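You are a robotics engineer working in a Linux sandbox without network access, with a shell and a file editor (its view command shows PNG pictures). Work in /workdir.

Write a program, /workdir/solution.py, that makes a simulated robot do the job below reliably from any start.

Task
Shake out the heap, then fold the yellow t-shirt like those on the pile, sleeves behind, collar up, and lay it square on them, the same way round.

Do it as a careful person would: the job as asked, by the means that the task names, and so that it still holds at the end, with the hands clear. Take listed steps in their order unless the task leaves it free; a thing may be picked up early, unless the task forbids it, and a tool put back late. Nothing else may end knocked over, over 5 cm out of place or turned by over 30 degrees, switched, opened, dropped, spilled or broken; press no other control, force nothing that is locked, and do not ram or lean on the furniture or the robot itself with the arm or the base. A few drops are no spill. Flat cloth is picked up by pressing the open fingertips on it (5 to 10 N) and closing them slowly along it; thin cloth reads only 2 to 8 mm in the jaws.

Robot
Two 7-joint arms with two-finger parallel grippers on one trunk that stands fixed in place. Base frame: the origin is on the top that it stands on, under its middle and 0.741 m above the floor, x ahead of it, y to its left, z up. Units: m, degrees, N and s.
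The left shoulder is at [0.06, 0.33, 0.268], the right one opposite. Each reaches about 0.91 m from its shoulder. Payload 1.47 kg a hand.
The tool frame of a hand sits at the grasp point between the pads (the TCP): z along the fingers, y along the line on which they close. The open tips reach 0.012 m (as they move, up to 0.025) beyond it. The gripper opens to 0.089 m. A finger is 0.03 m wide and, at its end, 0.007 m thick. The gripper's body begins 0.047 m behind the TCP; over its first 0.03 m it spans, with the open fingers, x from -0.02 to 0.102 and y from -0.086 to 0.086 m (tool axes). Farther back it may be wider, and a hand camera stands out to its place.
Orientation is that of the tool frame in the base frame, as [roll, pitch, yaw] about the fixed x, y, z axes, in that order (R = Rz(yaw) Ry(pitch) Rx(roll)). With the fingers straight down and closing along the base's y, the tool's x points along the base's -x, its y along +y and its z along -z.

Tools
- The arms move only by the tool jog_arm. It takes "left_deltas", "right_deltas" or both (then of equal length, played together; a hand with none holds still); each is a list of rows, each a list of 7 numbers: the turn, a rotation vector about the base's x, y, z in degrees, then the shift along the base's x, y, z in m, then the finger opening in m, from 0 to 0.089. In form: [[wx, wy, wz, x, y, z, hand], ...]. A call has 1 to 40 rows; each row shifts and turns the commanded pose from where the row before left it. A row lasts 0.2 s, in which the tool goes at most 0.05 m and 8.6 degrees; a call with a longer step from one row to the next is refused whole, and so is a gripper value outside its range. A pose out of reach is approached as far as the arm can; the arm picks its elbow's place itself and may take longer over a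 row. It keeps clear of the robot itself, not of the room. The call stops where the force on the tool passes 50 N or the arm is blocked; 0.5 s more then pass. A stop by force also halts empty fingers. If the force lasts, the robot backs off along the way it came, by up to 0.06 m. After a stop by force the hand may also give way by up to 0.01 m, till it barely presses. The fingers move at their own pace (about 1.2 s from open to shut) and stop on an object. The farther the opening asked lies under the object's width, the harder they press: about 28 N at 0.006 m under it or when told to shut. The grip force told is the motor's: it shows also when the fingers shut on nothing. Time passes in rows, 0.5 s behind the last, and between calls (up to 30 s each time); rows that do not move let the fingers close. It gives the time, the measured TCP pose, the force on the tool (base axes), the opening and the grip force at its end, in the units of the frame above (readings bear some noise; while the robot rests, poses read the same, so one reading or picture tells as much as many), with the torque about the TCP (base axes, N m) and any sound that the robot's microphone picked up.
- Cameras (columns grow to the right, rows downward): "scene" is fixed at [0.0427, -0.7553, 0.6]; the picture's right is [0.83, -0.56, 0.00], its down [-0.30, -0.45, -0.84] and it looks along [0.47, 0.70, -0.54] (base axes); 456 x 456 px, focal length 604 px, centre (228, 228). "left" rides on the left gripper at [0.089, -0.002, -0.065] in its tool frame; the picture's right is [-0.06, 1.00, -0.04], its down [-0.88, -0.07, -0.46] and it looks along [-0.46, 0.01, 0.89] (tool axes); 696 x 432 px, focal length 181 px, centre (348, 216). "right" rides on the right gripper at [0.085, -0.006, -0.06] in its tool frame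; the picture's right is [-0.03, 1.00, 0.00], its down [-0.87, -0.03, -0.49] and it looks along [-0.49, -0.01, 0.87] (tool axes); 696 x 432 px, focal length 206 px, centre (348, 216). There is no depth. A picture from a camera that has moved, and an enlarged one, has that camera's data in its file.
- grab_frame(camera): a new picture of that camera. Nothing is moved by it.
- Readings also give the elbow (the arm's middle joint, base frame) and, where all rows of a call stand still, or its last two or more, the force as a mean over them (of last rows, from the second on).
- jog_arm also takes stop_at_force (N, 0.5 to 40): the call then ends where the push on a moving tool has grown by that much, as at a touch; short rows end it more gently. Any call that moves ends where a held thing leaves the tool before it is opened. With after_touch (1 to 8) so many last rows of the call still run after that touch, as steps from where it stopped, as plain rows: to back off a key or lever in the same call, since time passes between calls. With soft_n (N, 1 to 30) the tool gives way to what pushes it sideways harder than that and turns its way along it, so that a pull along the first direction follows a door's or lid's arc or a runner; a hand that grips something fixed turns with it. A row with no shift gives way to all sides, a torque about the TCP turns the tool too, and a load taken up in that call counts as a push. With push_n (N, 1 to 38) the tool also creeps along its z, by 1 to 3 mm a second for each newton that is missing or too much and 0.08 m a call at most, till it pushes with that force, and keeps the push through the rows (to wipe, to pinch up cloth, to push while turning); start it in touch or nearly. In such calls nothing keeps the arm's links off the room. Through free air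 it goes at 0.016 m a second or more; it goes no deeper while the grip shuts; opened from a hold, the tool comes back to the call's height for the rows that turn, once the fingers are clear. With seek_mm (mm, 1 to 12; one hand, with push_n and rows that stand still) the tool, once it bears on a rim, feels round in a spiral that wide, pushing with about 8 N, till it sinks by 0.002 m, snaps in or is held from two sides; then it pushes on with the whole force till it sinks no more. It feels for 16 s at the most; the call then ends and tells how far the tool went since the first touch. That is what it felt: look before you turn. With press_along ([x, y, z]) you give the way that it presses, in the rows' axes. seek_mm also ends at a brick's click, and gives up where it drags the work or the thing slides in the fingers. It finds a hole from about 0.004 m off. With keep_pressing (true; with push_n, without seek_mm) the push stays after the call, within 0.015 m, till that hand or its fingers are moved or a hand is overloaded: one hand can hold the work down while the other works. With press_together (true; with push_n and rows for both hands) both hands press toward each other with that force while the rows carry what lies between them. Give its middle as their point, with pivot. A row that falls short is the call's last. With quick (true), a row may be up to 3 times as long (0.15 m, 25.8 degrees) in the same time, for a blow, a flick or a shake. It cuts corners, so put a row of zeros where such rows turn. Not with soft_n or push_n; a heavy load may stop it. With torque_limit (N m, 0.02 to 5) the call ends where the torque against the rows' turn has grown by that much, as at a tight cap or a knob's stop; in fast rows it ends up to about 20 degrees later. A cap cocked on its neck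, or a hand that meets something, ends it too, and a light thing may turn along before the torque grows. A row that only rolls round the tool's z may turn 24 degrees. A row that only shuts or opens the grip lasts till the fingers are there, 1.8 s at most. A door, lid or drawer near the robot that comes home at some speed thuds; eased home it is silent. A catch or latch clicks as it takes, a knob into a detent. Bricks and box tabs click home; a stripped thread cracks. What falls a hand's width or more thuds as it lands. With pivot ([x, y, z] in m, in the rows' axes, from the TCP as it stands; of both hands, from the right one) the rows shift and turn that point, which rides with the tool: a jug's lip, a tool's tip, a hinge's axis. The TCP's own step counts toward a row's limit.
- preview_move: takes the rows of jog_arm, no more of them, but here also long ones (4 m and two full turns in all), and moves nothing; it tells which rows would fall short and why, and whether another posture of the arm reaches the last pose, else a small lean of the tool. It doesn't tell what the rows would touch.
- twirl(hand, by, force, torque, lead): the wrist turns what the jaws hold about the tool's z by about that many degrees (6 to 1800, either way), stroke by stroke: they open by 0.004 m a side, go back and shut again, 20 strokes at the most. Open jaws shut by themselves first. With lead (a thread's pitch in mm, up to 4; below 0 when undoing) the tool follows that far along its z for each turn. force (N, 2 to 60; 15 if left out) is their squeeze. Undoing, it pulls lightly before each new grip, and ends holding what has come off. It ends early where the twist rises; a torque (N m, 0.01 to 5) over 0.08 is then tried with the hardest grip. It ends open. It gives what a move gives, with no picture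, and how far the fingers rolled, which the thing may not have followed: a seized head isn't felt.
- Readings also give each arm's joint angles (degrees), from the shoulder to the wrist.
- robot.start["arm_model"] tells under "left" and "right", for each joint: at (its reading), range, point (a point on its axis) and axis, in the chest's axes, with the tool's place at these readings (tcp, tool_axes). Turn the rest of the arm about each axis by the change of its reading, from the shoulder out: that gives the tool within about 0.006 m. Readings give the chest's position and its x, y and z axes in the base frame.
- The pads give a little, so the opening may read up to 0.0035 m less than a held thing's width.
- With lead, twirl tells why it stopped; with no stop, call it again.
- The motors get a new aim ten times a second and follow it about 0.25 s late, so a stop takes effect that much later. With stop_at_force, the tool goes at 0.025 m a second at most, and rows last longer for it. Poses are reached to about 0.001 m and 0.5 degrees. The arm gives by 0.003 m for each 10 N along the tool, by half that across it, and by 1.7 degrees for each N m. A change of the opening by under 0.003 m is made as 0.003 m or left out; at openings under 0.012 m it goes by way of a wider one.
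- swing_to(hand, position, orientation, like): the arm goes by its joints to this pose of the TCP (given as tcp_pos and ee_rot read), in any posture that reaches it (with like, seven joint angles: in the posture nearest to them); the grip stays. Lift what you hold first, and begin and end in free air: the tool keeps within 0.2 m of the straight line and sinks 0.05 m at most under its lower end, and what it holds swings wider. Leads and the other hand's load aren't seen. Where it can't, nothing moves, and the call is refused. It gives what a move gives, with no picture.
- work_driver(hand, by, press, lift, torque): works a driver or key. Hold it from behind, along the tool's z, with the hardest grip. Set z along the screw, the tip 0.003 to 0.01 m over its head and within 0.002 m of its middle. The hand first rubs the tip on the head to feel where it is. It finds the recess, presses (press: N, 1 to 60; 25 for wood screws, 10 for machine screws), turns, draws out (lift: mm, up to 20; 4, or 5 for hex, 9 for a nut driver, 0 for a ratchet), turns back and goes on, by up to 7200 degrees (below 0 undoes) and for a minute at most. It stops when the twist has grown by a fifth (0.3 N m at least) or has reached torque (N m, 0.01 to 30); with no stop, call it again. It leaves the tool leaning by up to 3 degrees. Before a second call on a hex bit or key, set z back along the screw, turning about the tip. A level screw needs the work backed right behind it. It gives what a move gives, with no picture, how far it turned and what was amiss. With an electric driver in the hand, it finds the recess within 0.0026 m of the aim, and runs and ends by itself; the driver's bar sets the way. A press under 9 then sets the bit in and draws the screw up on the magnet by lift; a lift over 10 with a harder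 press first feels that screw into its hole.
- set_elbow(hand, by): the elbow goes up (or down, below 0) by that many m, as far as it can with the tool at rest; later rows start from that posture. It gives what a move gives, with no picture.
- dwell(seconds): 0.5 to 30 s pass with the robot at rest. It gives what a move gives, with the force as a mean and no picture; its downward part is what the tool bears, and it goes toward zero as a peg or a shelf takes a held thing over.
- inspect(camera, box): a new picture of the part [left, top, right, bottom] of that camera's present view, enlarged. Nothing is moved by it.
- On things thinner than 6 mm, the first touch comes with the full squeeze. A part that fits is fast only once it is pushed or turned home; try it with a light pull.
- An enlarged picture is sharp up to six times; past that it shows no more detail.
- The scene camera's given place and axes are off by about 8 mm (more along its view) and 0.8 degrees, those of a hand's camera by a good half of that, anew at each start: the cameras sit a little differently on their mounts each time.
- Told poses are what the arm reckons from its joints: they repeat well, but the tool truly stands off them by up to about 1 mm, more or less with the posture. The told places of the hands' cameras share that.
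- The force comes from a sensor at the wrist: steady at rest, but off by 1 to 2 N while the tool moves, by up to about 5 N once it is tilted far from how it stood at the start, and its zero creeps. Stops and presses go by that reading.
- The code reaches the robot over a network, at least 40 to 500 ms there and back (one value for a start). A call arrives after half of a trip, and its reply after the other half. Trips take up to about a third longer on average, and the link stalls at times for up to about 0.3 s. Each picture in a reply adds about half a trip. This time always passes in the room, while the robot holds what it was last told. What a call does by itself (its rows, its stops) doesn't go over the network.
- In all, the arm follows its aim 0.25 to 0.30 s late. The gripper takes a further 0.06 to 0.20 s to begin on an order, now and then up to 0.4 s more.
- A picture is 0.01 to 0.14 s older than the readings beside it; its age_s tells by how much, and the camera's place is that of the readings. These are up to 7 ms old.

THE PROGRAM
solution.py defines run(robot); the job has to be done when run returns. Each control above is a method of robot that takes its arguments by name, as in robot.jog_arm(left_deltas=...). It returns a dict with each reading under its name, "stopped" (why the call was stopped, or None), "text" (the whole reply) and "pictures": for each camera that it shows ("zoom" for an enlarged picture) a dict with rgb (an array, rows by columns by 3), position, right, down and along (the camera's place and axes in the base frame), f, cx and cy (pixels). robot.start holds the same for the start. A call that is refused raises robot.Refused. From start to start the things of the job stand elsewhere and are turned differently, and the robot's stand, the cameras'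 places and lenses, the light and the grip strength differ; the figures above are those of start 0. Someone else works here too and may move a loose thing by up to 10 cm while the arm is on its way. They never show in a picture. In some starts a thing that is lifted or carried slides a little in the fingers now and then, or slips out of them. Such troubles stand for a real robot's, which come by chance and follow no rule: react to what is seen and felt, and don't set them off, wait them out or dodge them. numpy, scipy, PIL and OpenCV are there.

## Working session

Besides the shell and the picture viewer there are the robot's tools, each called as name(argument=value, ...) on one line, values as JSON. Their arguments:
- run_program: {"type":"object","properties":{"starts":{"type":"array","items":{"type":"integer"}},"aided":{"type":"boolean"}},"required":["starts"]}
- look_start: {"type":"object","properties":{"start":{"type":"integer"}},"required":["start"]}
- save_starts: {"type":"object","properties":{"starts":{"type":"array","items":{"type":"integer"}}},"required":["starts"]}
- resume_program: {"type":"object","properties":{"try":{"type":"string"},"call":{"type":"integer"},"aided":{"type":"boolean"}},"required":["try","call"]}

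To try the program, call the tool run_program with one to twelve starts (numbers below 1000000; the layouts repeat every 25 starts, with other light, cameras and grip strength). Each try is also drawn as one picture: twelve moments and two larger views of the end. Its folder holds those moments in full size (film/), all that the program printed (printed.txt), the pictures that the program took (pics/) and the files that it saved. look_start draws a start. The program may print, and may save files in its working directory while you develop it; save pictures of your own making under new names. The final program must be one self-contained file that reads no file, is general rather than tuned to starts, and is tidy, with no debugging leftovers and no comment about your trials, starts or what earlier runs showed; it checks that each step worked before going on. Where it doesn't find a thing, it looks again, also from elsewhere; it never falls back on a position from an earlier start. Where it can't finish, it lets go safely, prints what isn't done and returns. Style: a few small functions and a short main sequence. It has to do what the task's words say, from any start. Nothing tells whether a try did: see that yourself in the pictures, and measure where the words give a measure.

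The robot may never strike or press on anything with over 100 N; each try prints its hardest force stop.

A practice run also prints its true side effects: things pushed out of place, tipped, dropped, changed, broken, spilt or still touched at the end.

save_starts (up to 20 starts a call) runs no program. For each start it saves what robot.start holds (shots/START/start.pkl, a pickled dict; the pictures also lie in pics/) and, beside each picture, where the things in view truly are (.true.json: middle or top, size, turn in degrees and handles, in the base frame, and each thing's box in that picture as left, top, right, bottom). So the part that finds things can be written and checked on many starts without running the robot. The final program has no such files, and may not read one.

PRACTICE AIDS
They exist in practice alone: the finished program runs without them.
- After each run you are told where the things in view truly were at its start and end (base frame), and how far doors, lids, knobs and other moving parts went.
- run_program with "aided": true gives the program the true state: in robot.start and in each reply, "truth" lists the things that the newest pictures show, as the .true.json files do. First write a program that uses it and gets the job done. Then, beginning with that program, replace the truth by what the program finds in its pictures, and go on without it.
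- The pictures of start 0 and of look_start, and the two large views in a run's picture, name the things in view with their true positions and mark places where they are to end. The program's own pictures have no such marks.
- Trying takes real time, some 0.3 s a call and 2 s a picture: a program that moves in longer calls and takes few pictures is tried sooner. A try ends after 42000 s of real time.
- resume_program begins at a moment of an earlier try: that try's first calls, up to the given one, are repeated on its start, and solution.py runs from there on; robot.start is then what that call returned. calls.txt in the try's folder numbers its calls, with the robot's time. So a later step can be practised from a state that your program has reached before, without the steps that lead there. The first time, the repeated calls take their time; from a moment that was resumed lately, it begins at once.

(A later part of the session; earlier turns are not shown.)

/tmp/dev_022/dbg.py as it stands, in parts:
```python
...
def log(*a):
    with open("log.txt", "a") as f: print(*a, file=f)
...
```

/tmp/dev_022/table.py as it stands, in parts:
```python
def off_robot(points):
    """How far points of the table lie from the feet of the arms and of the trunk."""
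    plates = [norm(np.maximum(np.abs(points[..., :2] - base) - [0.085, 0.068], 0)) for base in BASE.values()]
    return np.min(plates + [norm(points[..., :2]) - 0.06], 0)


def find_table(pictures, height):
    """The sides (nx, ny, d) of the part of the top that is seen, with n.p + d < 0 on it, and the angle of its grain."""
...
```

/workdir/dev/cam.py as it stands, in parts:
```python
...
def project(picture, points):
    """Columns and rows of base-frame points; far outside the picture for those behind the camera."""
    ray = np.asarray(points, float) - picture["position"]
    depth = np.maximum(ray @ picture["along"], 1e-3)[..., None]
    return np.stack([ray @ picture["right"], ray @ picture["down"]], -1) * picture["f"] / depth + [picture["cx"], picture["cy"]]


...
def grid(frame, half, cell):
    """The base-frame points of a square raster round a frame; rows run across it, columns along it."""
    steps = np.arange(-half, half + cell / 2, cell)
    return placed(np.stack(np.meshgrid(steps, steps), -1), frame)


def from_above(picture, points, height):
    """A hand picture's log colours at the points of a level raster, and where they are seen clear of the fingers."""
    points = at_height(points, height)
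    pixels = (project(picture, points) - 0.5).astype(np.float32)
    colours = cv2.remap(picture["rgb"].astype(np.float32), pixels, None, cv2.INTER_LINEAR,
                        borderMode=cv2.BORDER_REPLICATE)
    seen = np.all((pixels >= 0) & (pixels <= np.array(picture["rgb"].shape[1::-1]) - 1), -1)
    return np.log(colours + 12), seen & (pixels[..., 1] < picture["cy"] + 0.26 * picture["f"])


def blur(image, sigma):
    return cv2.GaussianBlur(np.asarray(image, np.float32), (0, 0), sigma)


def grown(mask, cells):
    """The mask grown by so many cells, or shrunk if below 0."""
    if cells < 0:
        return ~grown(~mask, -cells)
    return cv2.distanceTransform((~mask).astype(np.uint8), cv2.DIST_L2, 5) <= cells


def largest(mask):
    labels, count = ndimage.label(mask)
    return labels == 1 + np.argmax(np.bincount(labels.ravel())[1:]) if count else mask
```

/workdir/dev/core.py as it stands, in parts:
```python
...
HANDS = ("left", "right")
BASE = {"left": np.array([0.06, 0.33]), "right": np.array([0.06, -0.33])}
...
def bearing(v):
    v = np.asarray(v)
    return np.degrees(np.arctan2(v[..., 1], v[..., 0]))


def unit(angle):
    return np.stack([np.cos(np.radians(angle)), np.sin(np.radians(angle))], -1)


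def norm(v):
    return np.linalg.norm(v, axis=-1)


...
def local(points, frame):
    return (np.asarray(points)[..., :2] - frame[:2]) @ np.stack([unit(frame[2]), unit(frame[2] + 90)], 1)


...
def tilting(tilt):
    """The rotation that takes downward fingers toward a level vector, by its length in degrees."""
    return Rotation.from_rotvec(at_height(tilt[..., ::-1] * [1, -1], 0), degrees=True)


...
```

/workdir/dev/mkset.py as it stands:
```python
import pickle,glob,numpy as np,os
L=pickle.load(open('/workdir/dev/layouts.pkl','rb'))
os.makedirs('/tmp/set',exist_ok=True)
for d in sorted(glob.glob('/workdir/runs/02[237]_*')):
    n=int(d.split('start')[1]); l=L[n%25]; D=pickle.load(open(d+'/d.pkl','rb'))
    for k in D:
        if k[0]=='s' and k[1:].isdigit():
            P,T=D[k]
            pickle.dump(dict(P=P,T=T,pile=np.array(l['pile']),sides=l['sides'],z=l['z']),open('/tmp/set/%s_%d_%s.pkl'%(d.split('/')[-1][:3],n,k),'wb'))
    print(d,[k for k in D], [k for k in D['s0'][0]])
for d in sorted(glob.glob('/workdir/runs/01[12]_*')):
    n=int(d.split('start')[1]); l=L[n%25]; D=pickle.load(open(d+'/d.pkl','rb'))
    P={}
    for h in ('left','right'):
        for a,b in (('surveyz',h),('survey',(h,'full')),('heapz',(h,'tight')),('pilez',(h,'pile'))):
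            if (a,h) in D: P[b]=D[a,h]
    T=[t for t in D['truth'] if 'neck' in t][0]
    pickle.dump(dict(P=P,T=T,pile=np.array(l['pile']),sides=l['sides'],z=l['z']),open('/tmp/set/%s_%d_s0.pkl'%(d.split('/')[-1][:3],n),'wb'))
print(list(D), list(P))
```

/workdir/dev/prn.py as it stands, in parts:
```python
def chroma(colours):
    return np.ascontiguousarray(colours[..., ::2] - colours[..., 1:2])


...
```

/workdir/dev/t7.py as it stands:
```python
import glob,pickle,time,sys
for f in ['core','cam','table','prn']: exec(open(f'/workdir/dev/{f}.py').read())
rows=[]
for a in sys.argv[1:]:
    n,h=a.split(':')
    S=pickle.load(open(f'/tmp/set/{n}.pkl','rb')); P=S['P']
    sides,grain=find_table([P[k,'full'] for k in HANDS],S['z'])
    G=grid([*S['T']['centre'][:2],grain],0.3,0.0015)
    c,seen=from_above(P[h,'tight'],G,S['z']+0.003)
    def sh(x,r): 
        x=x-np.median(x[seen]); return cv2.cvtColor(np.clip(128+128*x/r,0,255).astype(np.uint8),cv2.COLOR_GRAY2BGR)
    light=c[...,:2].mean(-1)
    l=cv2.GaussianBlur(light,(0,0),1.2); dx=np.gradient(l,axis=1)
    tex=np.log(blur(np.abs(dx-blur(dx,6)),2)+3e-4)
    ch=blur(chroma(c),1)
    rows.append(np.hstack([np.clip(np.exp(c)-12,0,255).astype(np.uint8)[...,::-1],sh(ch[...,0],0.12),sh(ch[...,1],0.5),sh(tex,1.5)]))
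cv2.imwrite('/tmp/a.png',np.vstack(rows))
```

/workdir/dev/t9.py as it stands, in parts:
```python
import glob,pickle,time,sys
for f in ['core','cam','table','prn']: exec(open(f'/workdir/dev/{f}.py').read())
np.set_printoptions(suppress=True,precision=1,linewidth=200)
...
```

```bash
cd /workdir
cat > dev/mask.py <<'E'


def tidied(mask, cells):
    """The mask without gaps, holes and thin parts."""
    closed = ndimage.binary_fill_holes(grown(grown(mask, cells), -cells))
    return grown(grown(closed, -cells), cells + 1) & closed


def find_cloth(picture, points, height, on_table):
    """Where a picture shows cloth on a raster laid along the grain, and which part of the table it shows.

    Wood is smooth along its grain and cloth is not. That gives a first guess, from which the colours are learnt.
    """
    colours, seen = from_above(picture, points, height)
    light = blur(colours[..., :2].mean(-1), 0.9)
    slope = np.gradient(light, axis=1)
    rough = np.log(blur(np.abs(slope - blur(slope, 5)), 1.3) + 3e-4)
    seen &= on_table
    if seen.sum() < 2000:
        return seen & False, seen
    rough = np.minimum(rough - np.percentile(blur(rough, 3)[seen], 30), 1)
    mask = tidied(seen & (blur(rough, 2) > 0.55), 4)
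    features = np.dstack([blur(chroma(colours), 0.7), light, rough])
    yellowish = norm(features[..., :2] - np.median(features[seen][:, :2], 0)) < 0.6
    for _ in range(3):
        cloth, wood = features[grown(mask, -3) & yellowish], features[seen & ~grown(mask, 3) & grown(mask, 25) & yellowish]
        if min(len(cloth), len(wood)) < 100:
            break
        way = np.linalg.solve(np.cov(cloth.T) + np.cov(wood.T), cloth.mean(0) - wood.mean(0))
        score = (features - wood.mean(0)) @ way / ((cloth.mean(0) - wood.mean(0)) @ way)
        mask = tidied(seen & (blur(np.clip(score, 0, 1), 1) > 0.5), 2)
    return mask, seen
E
cat > dev/t10.py <<'E'
import glob,pickle,time,sys
for f in ['core','cam','table','prn','mask']: exec(open(f'/workdir/dev/{f}.py').read())
def free(S,P):
    q = np.abs(local(P, S['pile'])) - [.115, .095]
    return np.min([-(P @ S['sides'][:, :2].T + S['sides'][:, 2]).max(-1), off_robot(P), norm(np.maximum(q, 0)) + np.minimum(q.max(-1), 0)], 0)
ims=[]
cols=int(sys.argv[1]); half=float(sys.argv[2])
for a in sys.argv[3:]:
  pat,hs=a.split(':')
  for fn in sorted(glob.glob(f'/tmp/set/{pat}.pkl')):
    S=pickle.load(open(fn,'rb')); P=S['P']
    S['sides'],grain=find_table([P[k,'full'] for k in HANDS],S['z'])
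    G=grid([*S['T']['centre'][:2],grain],0.3,0.002)
    for h in HANDS:
        if h[0] not in hs: continue
        p=P[h] if fn[-14:-11] in('011','012') else P[h,'tight']
        m,seen=find_cloth(p,G,S['z']+0.003,free(S,G)>0.008)
        im=np.clip(np.exp(from_above(p,G,S['z']+.003)[0])-12,0,255).astype(np.uint8)[...,::-1].copy()
        im[grown(m,1)&~m]=(255,0,0); im[~seen]//=2
        k=int((0.3-half)/0.002); im=im[k:301-k,k:301-k].copy()
        cv2.putText(im,fn[9:-4]+h[0],(3,12),0,0.4,(255,255,255)); ims.append(im)
while len(ims)%cols: ims.append(0*ims[0])
cv2.imwrite('/tmp/a.png',np.vstack([np.hstack(ims[k:k+cols]) for k in range(0,len(ims),cols)]))
E
time python3 dev/t10.py 6 0.3 '022_*_s[012]:lr'
```

```text
real	0m3.610s
user	0m3.570s
sys	0m0.258s
```

View /tmp/a.png

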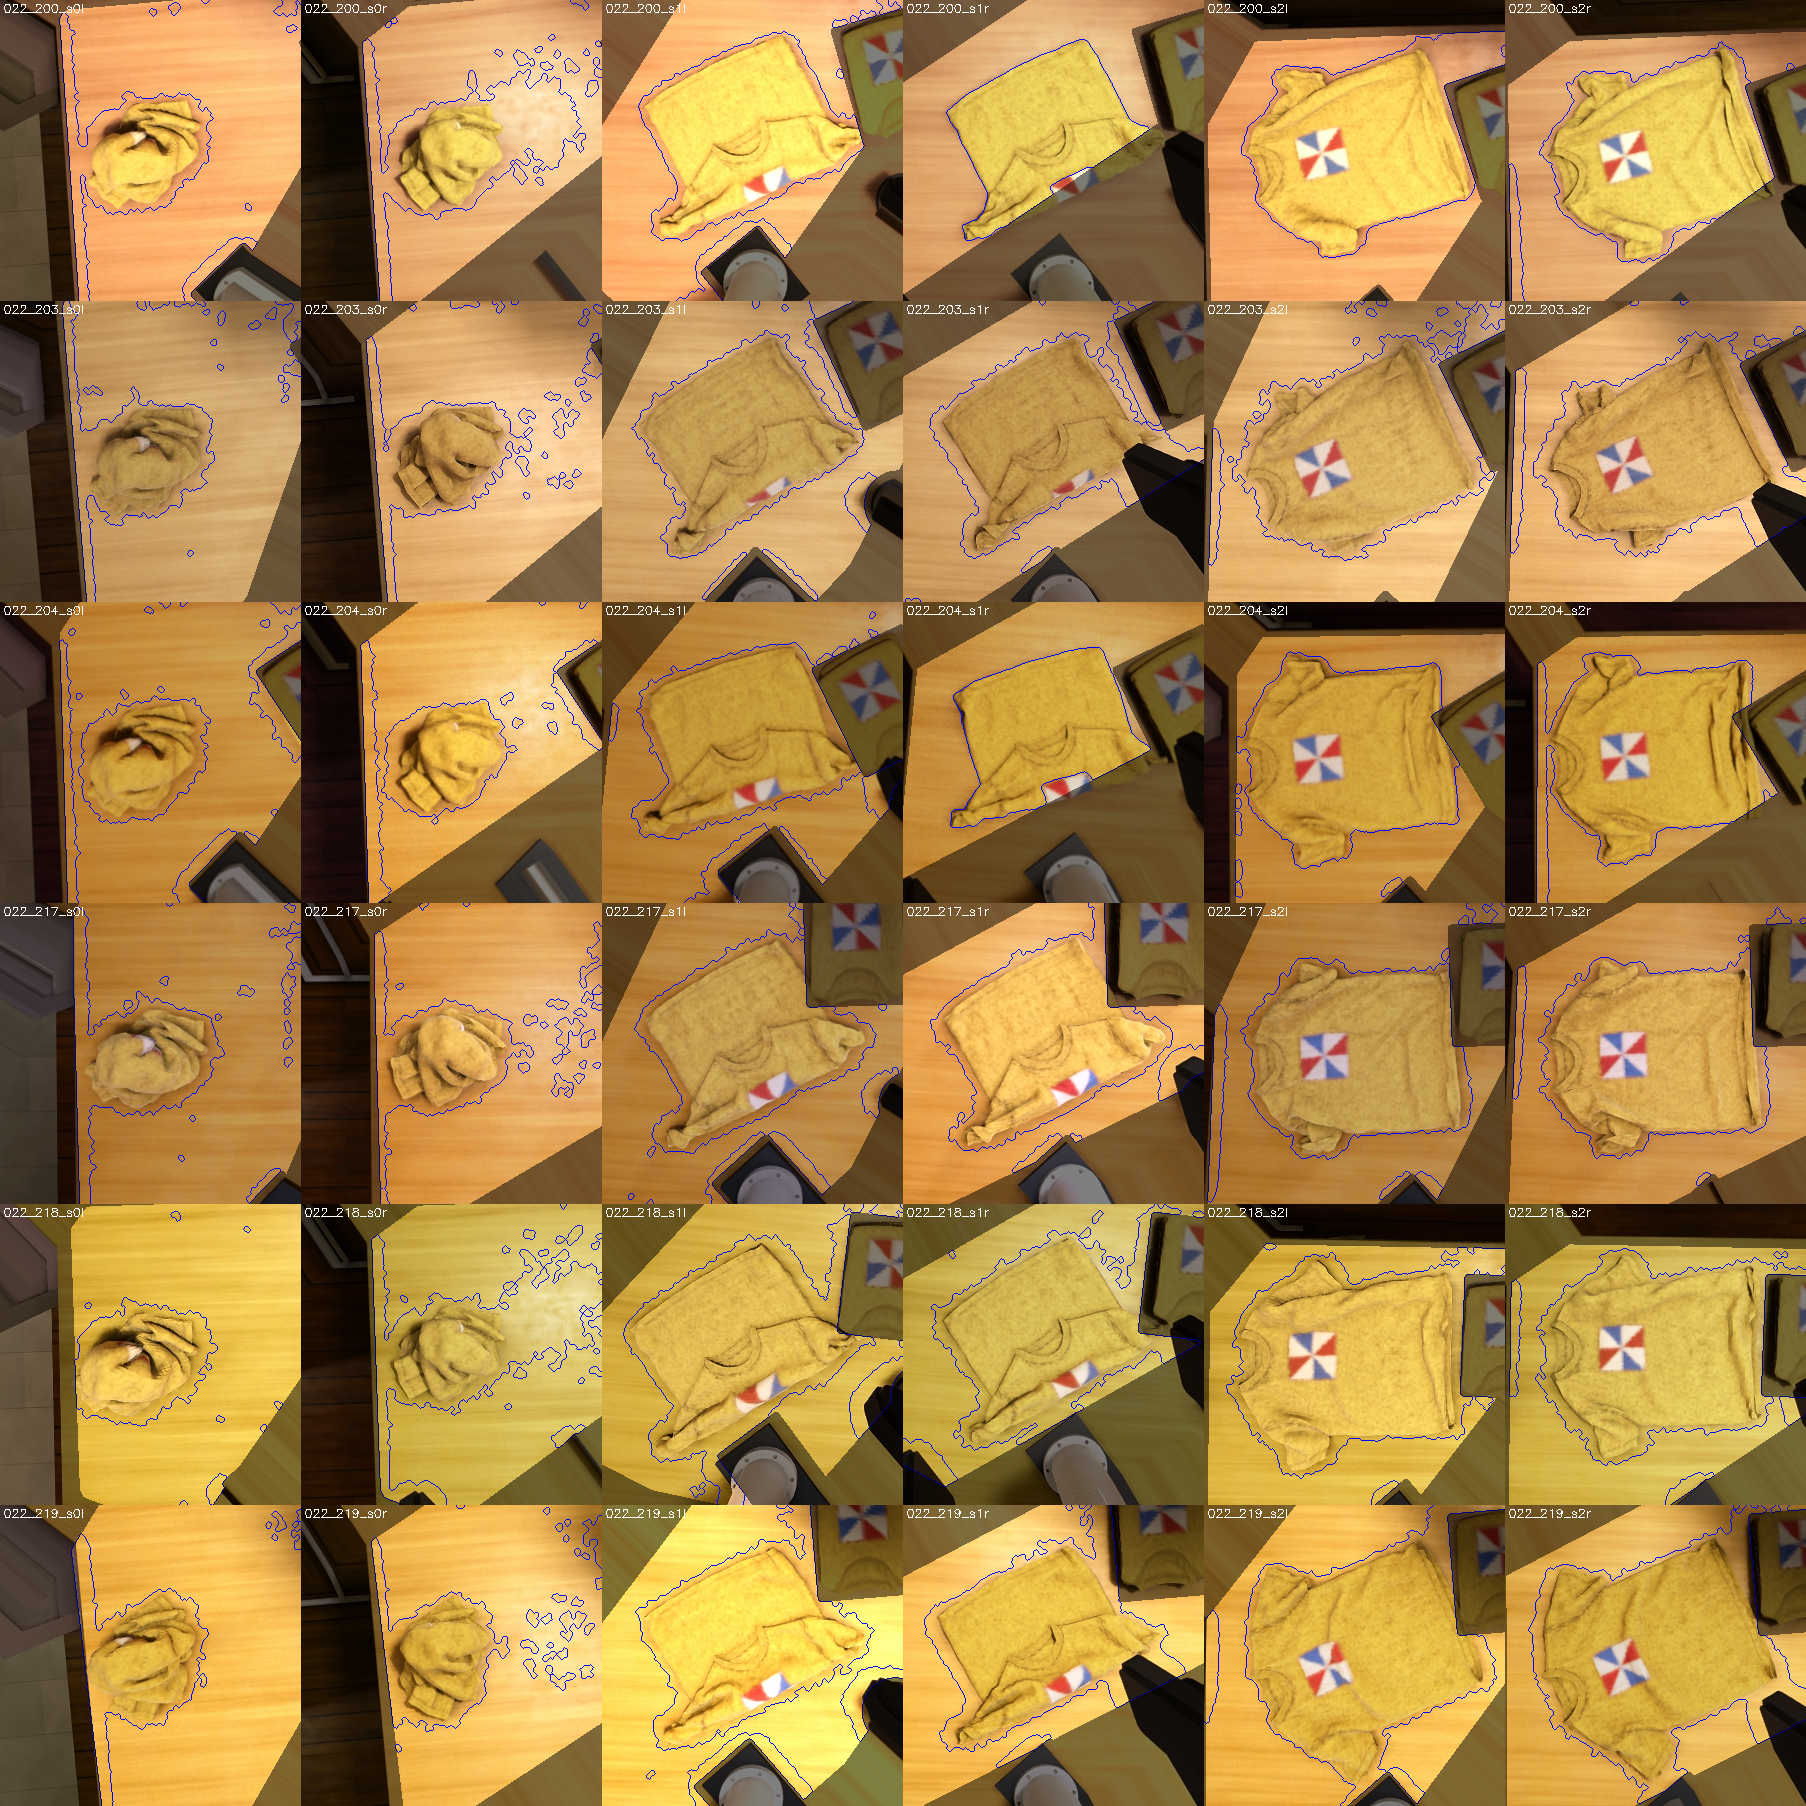

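```bash
cd /workdir && cat > dev/mask.py <<'E'


def tidied(mask, cells):
    """The largest patch of the mask, without gaps, holes and thin parts."""
    closed = ndimage.binary_fill_holes(grown(grown(mask, 2), -2))
    return grown(largest(grown(closed, -cells)), 1.5 * cells) & closed


def agreed(masks, seen):
    return np.any(seen, 0) & np.all(np.array(masks) | ~np.array(seen), 0)


def roughness(colours, seen):
    """How much more the light varies along the raster's rows than it does on bare wood."""
    slope = np.gradient(blur(colours[..., :2].mean(-1), 0.8), axis=1)
    rough = np.log(blur(np.abs(slope - cv2.medianBlur(slope, 5) / 2), 0.8) + 5e-4)
    return np.minimum(rough - np.percentile(blur(rough, 3)[seen], 30), 1.2)


def cloth_odds(colours, cloth, wood):
    """Log odds that a cell is cloth rather than wood, with their colours learnt from two samples."""
    features = blur(colours, 0.7)
    usual = norm(chroma(features) - np.median(chroma(features)[cloth], 0)) < 0.25
    cloth, wood = features[cloth & usual], features[wood]
    way = np.linalg.solve((np.cov(cloth.T) + np.cov(wood.T)) / 2, cloth.mean(0) - wood.mean(0))
    odds = (features - (cloth.mean(0) + wood.mean(0)) / 2) @ way
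    return np.clip(odds, -4, 4)


def find_cloth(pictures, points, height, on_table):
    """The cells of a raster along the grain that are cloth in all pictures."""
    colours, seen = zip(*[from_above(picture, points, height) for picture in pictures])
    seen = [part & on_table for part in seen]
    rough = [roughness(*view) for view in zip(colours, seen)]
    mask = tidied(agreed([blur(r, 2.5) > 0.5 for r in rough], seen), 8)
    masks = [mask] * len(pictures)
    for _ in range(2):
        odds = [cloth_odds(c, grown(mask, -4) & s, grown(mask, 30) & ~grown(m, 4) & s & (blur(r, 2.5) < 0.8)) + np.minimum(5 * (r - 0.6), 1.5)
                for c, s, r, m in zip(colours, seen, rough, masks)]
        masks = [tidied(s & (blur(o, 1.2) > 0), 3) for o, s in zip(odds, seen)]
        mask = tidied(agreed(masks, seen), 3)
    return mask, masks, seen
E
cat > dev/t10.py <<'E'
import glob,pickle,time,sys
for f in ['core','cam','table','prn','mask']: exec(open(f'/workdir/dev/{f}.py').read().replace('0.26 * picture','0.17 * picture'))
def free(S,P):
    q = np.abs(local(P, S['pile'])) - [.115, .095]
    return np.min([-(P @ S['sides'][:, :2].T + S['sides'][:, 2]).max(-1), off_robot(P), norm(np.maximum(q, 0)) + np.minimum(q.max(-1), 0)], 0)
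ims=[]
cols=int(sys.argv[1]); half=float(sys.argv[2])
for a in sys.argv[3:]:
  pat,hs=a.split(':')
  for fn in sorted(glob.glob(f'/tmp/set/{pat}.pkl')):
    S=pickle.load(open(fn,'rb')); P=S['P']
    S['sides'],grain=find_table([P[k,'full'] for k in HANDS],S['z'])
    G=grid([*S['T']['centre'][:2],grain],0.3,0.002)
    ps=[P[h] if fn[-14:-11] in('011','012') else P[h,'tight'] for h in HANDS]
    M,ms,seens=find_cloth(ps,G,S['z']+0.003,free(S,G)>0.008)
    for h,p,m,seen in zip(HANDS,ps,ms,seens):
        if h[0] not in hs: continue
        im=np.clip(np.exp(from_above(p,G,S['z']+.003)[0])-12,0,255).astype(np.uint8)[...,::-1].copy()
        im[grown(m,1)&~m]=(255,0,0); im[~seen]//=2
        if 'b' in hs: im[grown(M,1)&~M]=(0,0,255)
        k=int((0.3-half)/0.002); im=im[k:301-k,k:301-k].copy()
        cv2.putText(im,fn[9:-4]+h[0],(3,12),0,0.4,(255,255,255)); ims.append(im)
while len(ims)%cols: ims.append(0*ims[0])
cv2.imwrite('/tmp/a.png',np.vstack([np.hstack(ims[k:k+cols]) for k in range(0,len(ims),cols)]))
E
time python3 dev/t10.py 6 0.27 '022_20[34]_s[012]:lr' '022_21[89]_s[012]:lr' '027_328_s[013]:lr'
```

```text
real	0m2.392s
user	0m2.480s
sys	0m0.128s
```

View /tmp/a.png

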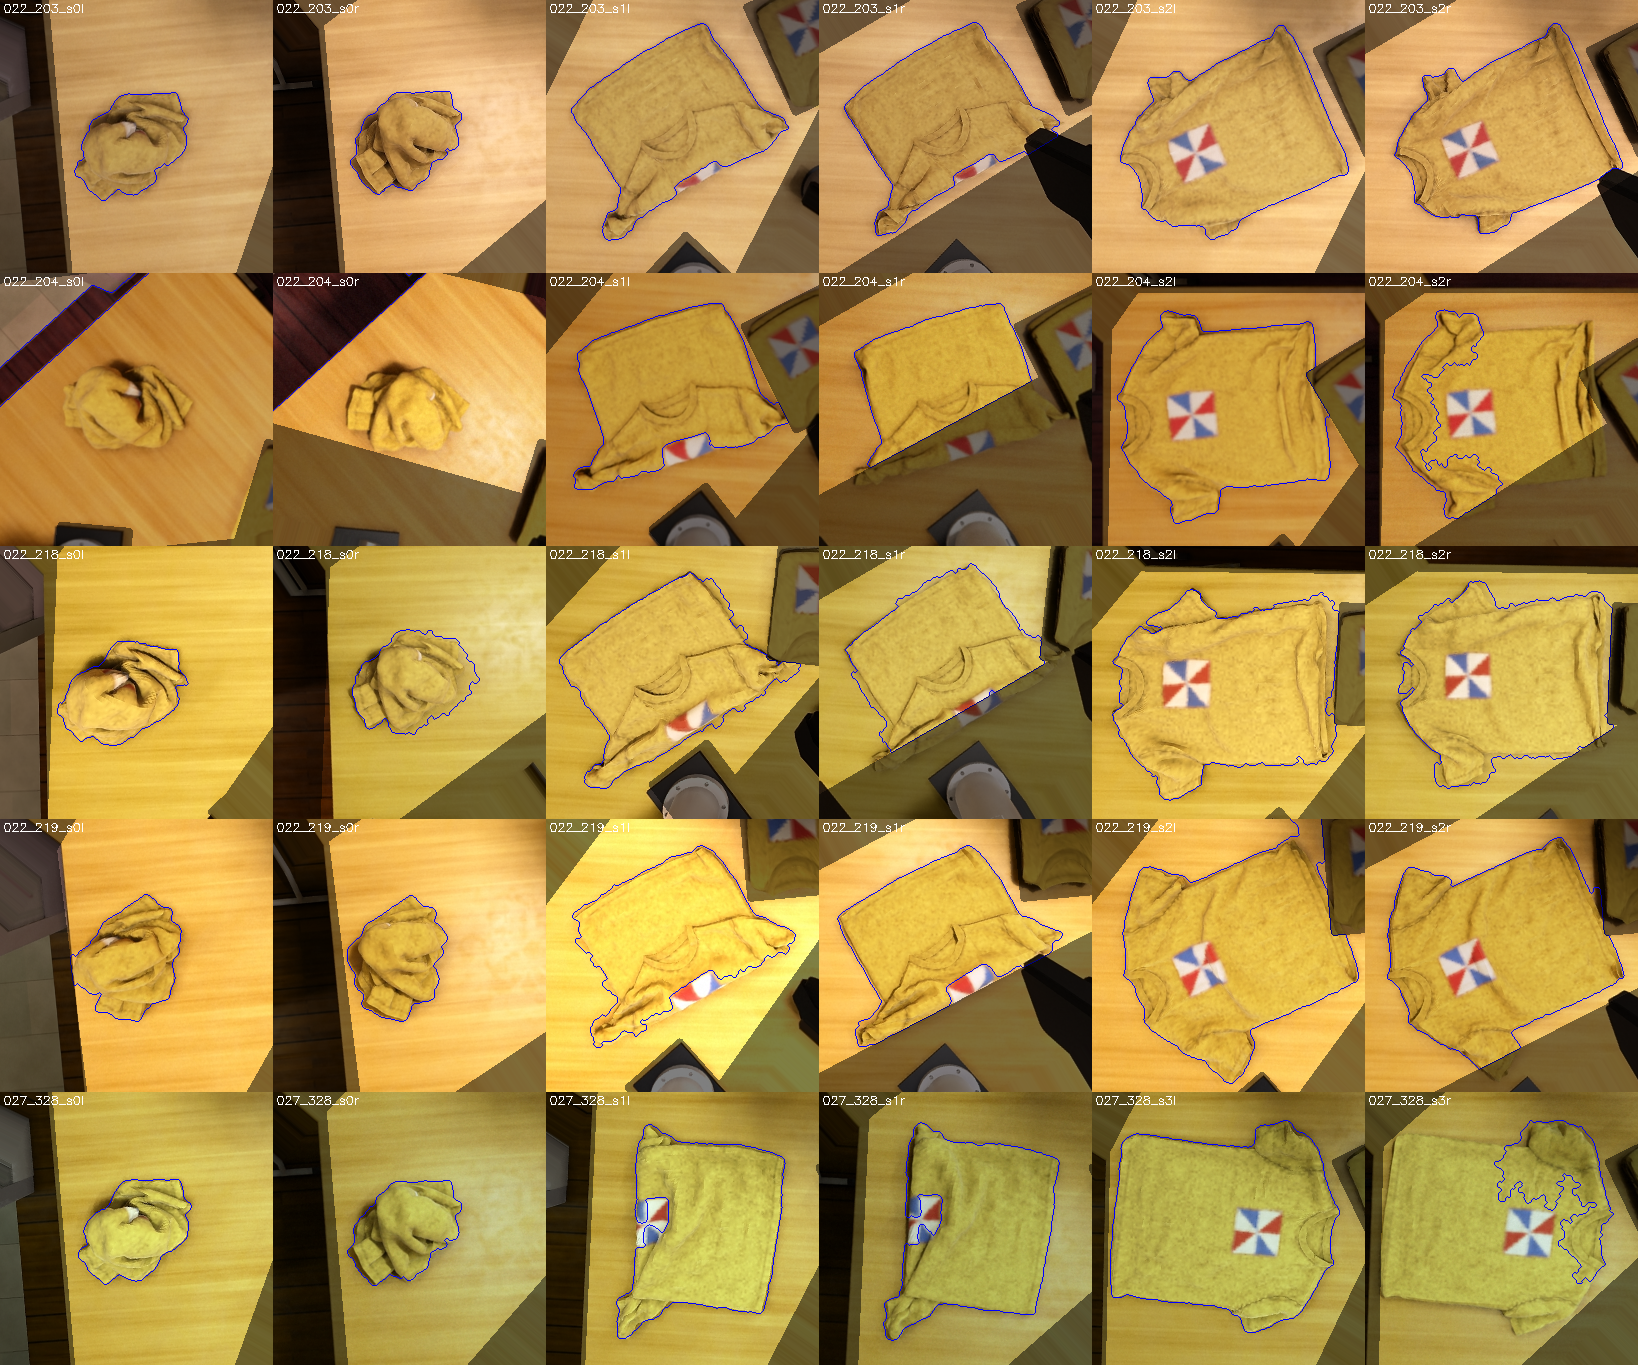

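```bash
cd /workdir && cat > dev/t11.py <<'E'
import glob,pickle,time,sys
for f in ['core','cam','table','prn','mask']: exec(open(f'/workdir/dev/{f}.py').read())
np.set_printoptions(suppress=True,precision=2,linewidth=200)
def free(S,P):
    q = np.abs(local(P, S['pile'])) - [.115, .095]
    return np.min([-(P @ S['sides'][:, :2].T + S['sides'][:, 2]).max(-1), off_robot(P), norm(np.maximum(q, 0)) + np.minimum(q.max(-1), 0)], 0)
R=[]
for fn in sorted(glob.glob(f'/tmp/set/02*s2.pkl')):
    S=pickle.load(open(fn,'rb')); P=S['P']; T=S['T']
    S['sides'],grain=find_table([P[k,'full'] for k in HANDS],S['z'])
    G=grid([*T['centre'][:2],grain],0.3,0.001)
    hem=np.array(T['own_corners'][:2])[:,:2].mean(0); F=np.r_[hem,bearing(np.array(T['neck'][:2])-hem)]
    q=local(G,F); inn=(abs(q[...,1])<.1)&(q[...,0]>.06)&(q[...,0]<.2); out=((abs(q[...,1])>.2+.06*(q[...,0]>.2))|(q[...,0]<-.04)|(q[...,0]>.48))&(free(S,G)>.03)
    for h in HANDS:
        c,seen=from_above(P[h,'tight'],G,S['z']); o=[]
        for s in (1.2,1.8,2.5,3.5,5):
            sl=np.gradient(blur(c[...,:2].mean(-1),s),axis=1)
            r=np.log(blur(np.abs(sl),5)+1e-5)
            o.append(np.percentile(r[inn&seen],25)-np.percentile(r[out&seen],50))
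        for s in (1.2,1.8,2.5,3.5,5):
            sl=np.gradient(np.gradient(blur(c[...,:2].mean(-1),s),axis=1),axis=1)
            r=np.log(blur(np.abs(sl),5)+1e-6)
            o.append(np.percentile(r[inn&seen],25)-np.percentile(r[out&seen],50))
        R.append(o)
        if min(o[1:3])<0.6: print(fn[9:-4],h[0],np.array(o), round(grain,1))
print(np.percentile(R,[0,10,50],axis=0))
E
python3 dev/t11.py
```

```text
022_200_s2 l [0.4  0.59 0.7  0.73 0.71 0.13 0.4  0.61 0.76 0.85] 131.3
022_200_s2 r [0.62 0.64 0.52 0.31 0.02 0.52 0.77 0.93 0.94 0.86] 131.3
022_204_s2 r [0.37 0.52 0.59 0.55 0.39 0.18 0.38 0.56 0.7  0.79] 133.4
023_225_s2 r [0.36 0.51 0.6  0.6  0.5  0.16 0.35 0.5  0.64 0.66] 124.7
023_228_s2 l [ 0.05  0.2   0.32  0.3   0.08 -0.12  0.02  0.2   0.36  0.43] 134.5
023_228_s2 r [ 0.21  0.31  0.25  0.01 -0.35  0.02  0.29  0.49  0.57  0.45] 134.5
023_267_s2 l [0.28 0.44 0.55 0.6  0.48 0.07 0.26 0.45 0.58 0.73] 136.4
027_328_s2 r [0.39 0.53 0.59 0.53 0.31 0.18 0.4  0.63 0.79 0.81] 136.0
027_366_s2 l [ 0.26  0.2   0.05 -0.19 -0.49  0.33  0.56  0.65  0.52  0.26] 108.6
027_366_s2 r [-0.98 -0.86 -0.82 -0.83 -1.03 -1.06 -0.86 -0.69 -0.6  -0.71] 108.6
027_402_s2 l [ 0.51  0.58  0.5   0.15 -0.47  0.29  0.56  0.71  0.68  0.45] 81.3
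027_402_s2 r [ 0.13  0.01 -0.29 -0.76 -1.25  0.09  0.32  0.45  0.38  0.1 ] 81.3
[[-0.98 -0.86 -0.82 -0.83 -1.25 -1.06 -0.86 -0.69 -0.6  -0.71]
 [ 0.24  0.26  0.28  0.08 -0.41  0.08  0.3   0.47  0.55  0.44]
 [ 0.73  0.87  0.85  0.71  0.47  0.52  0.79  1.    1.1   1.01]]
```

```bash
cd /workdir && sed -i 's/l=cv2.GaussianBlur(light,(0,0),1.2); dx=np.gradient(l,axis=1)/l=cv2.GaussianBlur(light,(0,0),2); dx=np.gradient(np.gradient(l,axis=1),axis=1)/; s/tex=np.log(blur(np.abs(dx-blur(dx,6)),2)+3e-4)/tex=np.log(blur(np.abs(dx),3)+1e-5)/' dev/t7.py && python3 dev/t7.py 023_228_s2:left 023_228_s2:right 027_366_s2:right 027_402_s2:right
```

```text
(no output)
```

View /tmp/a.png

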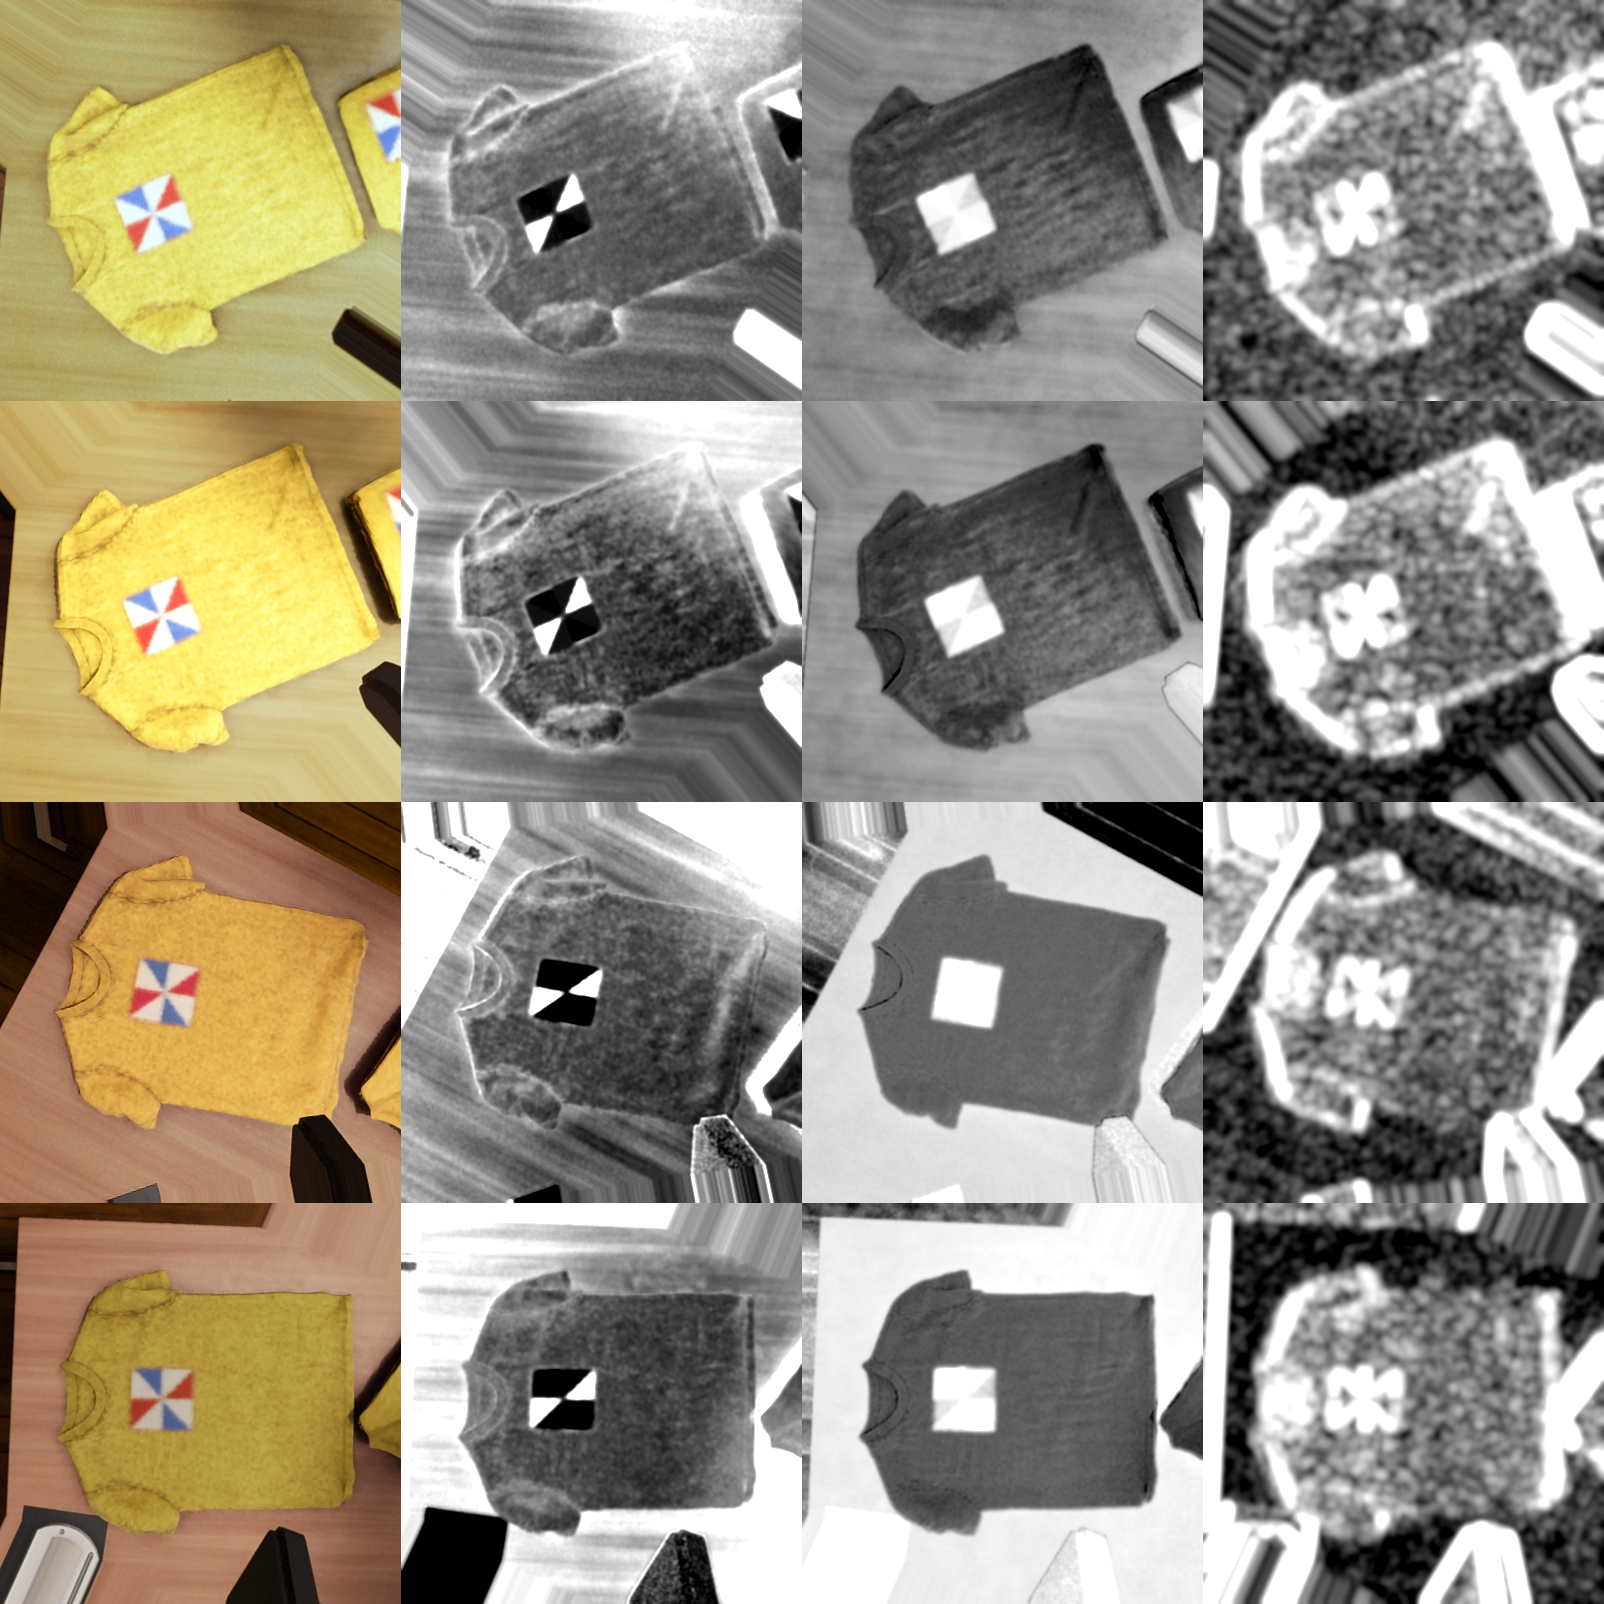

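```bash
cd /workdir && python3 - <<'E'
import re
s=open('dev/cam.py').read()
s=s.replace('''pixels[..., 1] < picture["cy"] + 0.26 * picture["f"])''','''pixels[..., 1] < project(picture, picture["fingers"])[1])''')
open('dev/cam.py','w').write(s)
s=open('dev/mkset.py').read()
s=s.replace("os.makedirs","""for f in ['core']: exec(open(f'/workdir/dev/{f}.py').read())
SURVEY = {"left": np.r_[0.39, 0.23, 0.55, -17, 22 * unit(-17)], "right": np.r_[0.41, -0.26, 0.55, 11, 24 * unit(11)]}
def fing(P,real):
    for k,p in P.items():
        h=k if isinstance(k,str) else k[0]; q=SURVEY[h]
        R=tilting(q[4:])*Rotation.from_euler('xz',[180,q[3]],degrees=True)
        p['fingers']=q[:3]+R.apply([0.02,0,0]) if real else np.array(p['position'])+p['along']+0.24*np.array(p['down'])
    return P
os.makedirs""",1).replace("P,T=D[k]\n","P,T=D[k]; fing(P,1)\n").replace("    T=[t for t","    fing(P,0); T=[t for t")
open('dev/mkset.py','w').write(s)
E
python3 dev/mkset.py >/dev/null
cat > dev/table.py <<'E'


def off_robot(points):
    """How far points of the table lie from the feet of the arms and of the trunk."""
    plates = [off_box(points[..., :2] - base, [0.085, 0.068]) for base in BASE.values()]
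    return np.min(plates + [norm(points[..., :2]) - 0.06], 0)


def off_box(points, half):
    beyond = np.abs(points) - half
    return norm(np.maximum(beyond, 0)) + np.minimum(beyond.max(-1), 0)


def find_table(pictures, height):
    """The sides (nx, ny, d) of the part of the top that is seen, with n.p + d < 0 on it, and the angle of its grain."""
    points = grid([0.3, 0, 0], 0.9, 0.004)
    near = (norm(points) < 0.42) & (points[..., 0] > 0.16)
    wood, seen, slopes = [], [], 0
    for picture in pictures:
        colours, visible = from_above(picture, points, height)
        colours = blur(colours - np.median(colours[visible & near], 0), 1)
        dy, dx = np.gradient(light(colours))
        wood.append((light(colours) > -0.55) & (np.hypot(dx, dy) < 0.07) & (chroma(colours)[..., 1] < 0.22))
        seen.append(visible & (points[..., 0] > 0.16))
        slopes = slopes + visible * (dx + 1j * dy) ** 2 / (dx ** 2 + dy ** 2 + 1e-5)
    top = grown(largest(grown(agreed(wood, seen), -5)), 6)
    feet = [base + [-0.08, side] for base in BASE.values() for side in (-0.06, 0.06)]
    sides = spatial.ConvexHull(np.vstack([points[top], feet])).equations
    return sides, np.degrees(np.angle(slopes[grown(top, -5)].sum())) / 2 + 90


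def light(colours):
    return colours[..., :2].mean(-1)
E
cat > dev/t12.py <<'E'
import glob,pickle,time,sys
for f in ['core','cam','table','prn','mask']: exec(open(f'/workdir/dev/{f}.py').read())
ims=[]; out={}
for fn in sorted(glob.glob(f'/tmp/set/*s0.pkl')):
    S=pickle.load(open(fn,'rb')); P=S['P']
    sides,grain=find_table([P[k,'full'] for k in HANDS],0); out[fn[9:16]]=sides,grain
    G=grid([0.35,-.1,0],0.8,0.0075)
    c,seen=from_above(P['right','full'],G,0)
    im=np.clip(np.exp(c)-12,0,255).astype(np.uint8)[...,::-1].copy(); im[~seen]//=2
    m=(G@sides[:,:2].T+sides[:,2]).max(-1)<0
    im[grown(m,1)&~m]=(255,255,0)
    cv2.line(im,tuple((107-40*unit(grain)).astype(int)),tuple((107+40*unit(grain)).astype(int)),(255,0,0))
    cv2.putText(im,fn[9:16],(3,12),0,0.4,(255,255,255)); ims.append(im)
pickle.dump(out,open('/tmp/tables.pkl','wb'))
cols=7
while len(ims)%cols: ims.append(0*ims[0])
cv2.imwrite('/tmp/a.png',np.vstack([np.hstack(ims[k:k+cols]) for k in range(0,len(ims),cols)]))
E
python3 dev/t12.py
```

```text
(no output)
```

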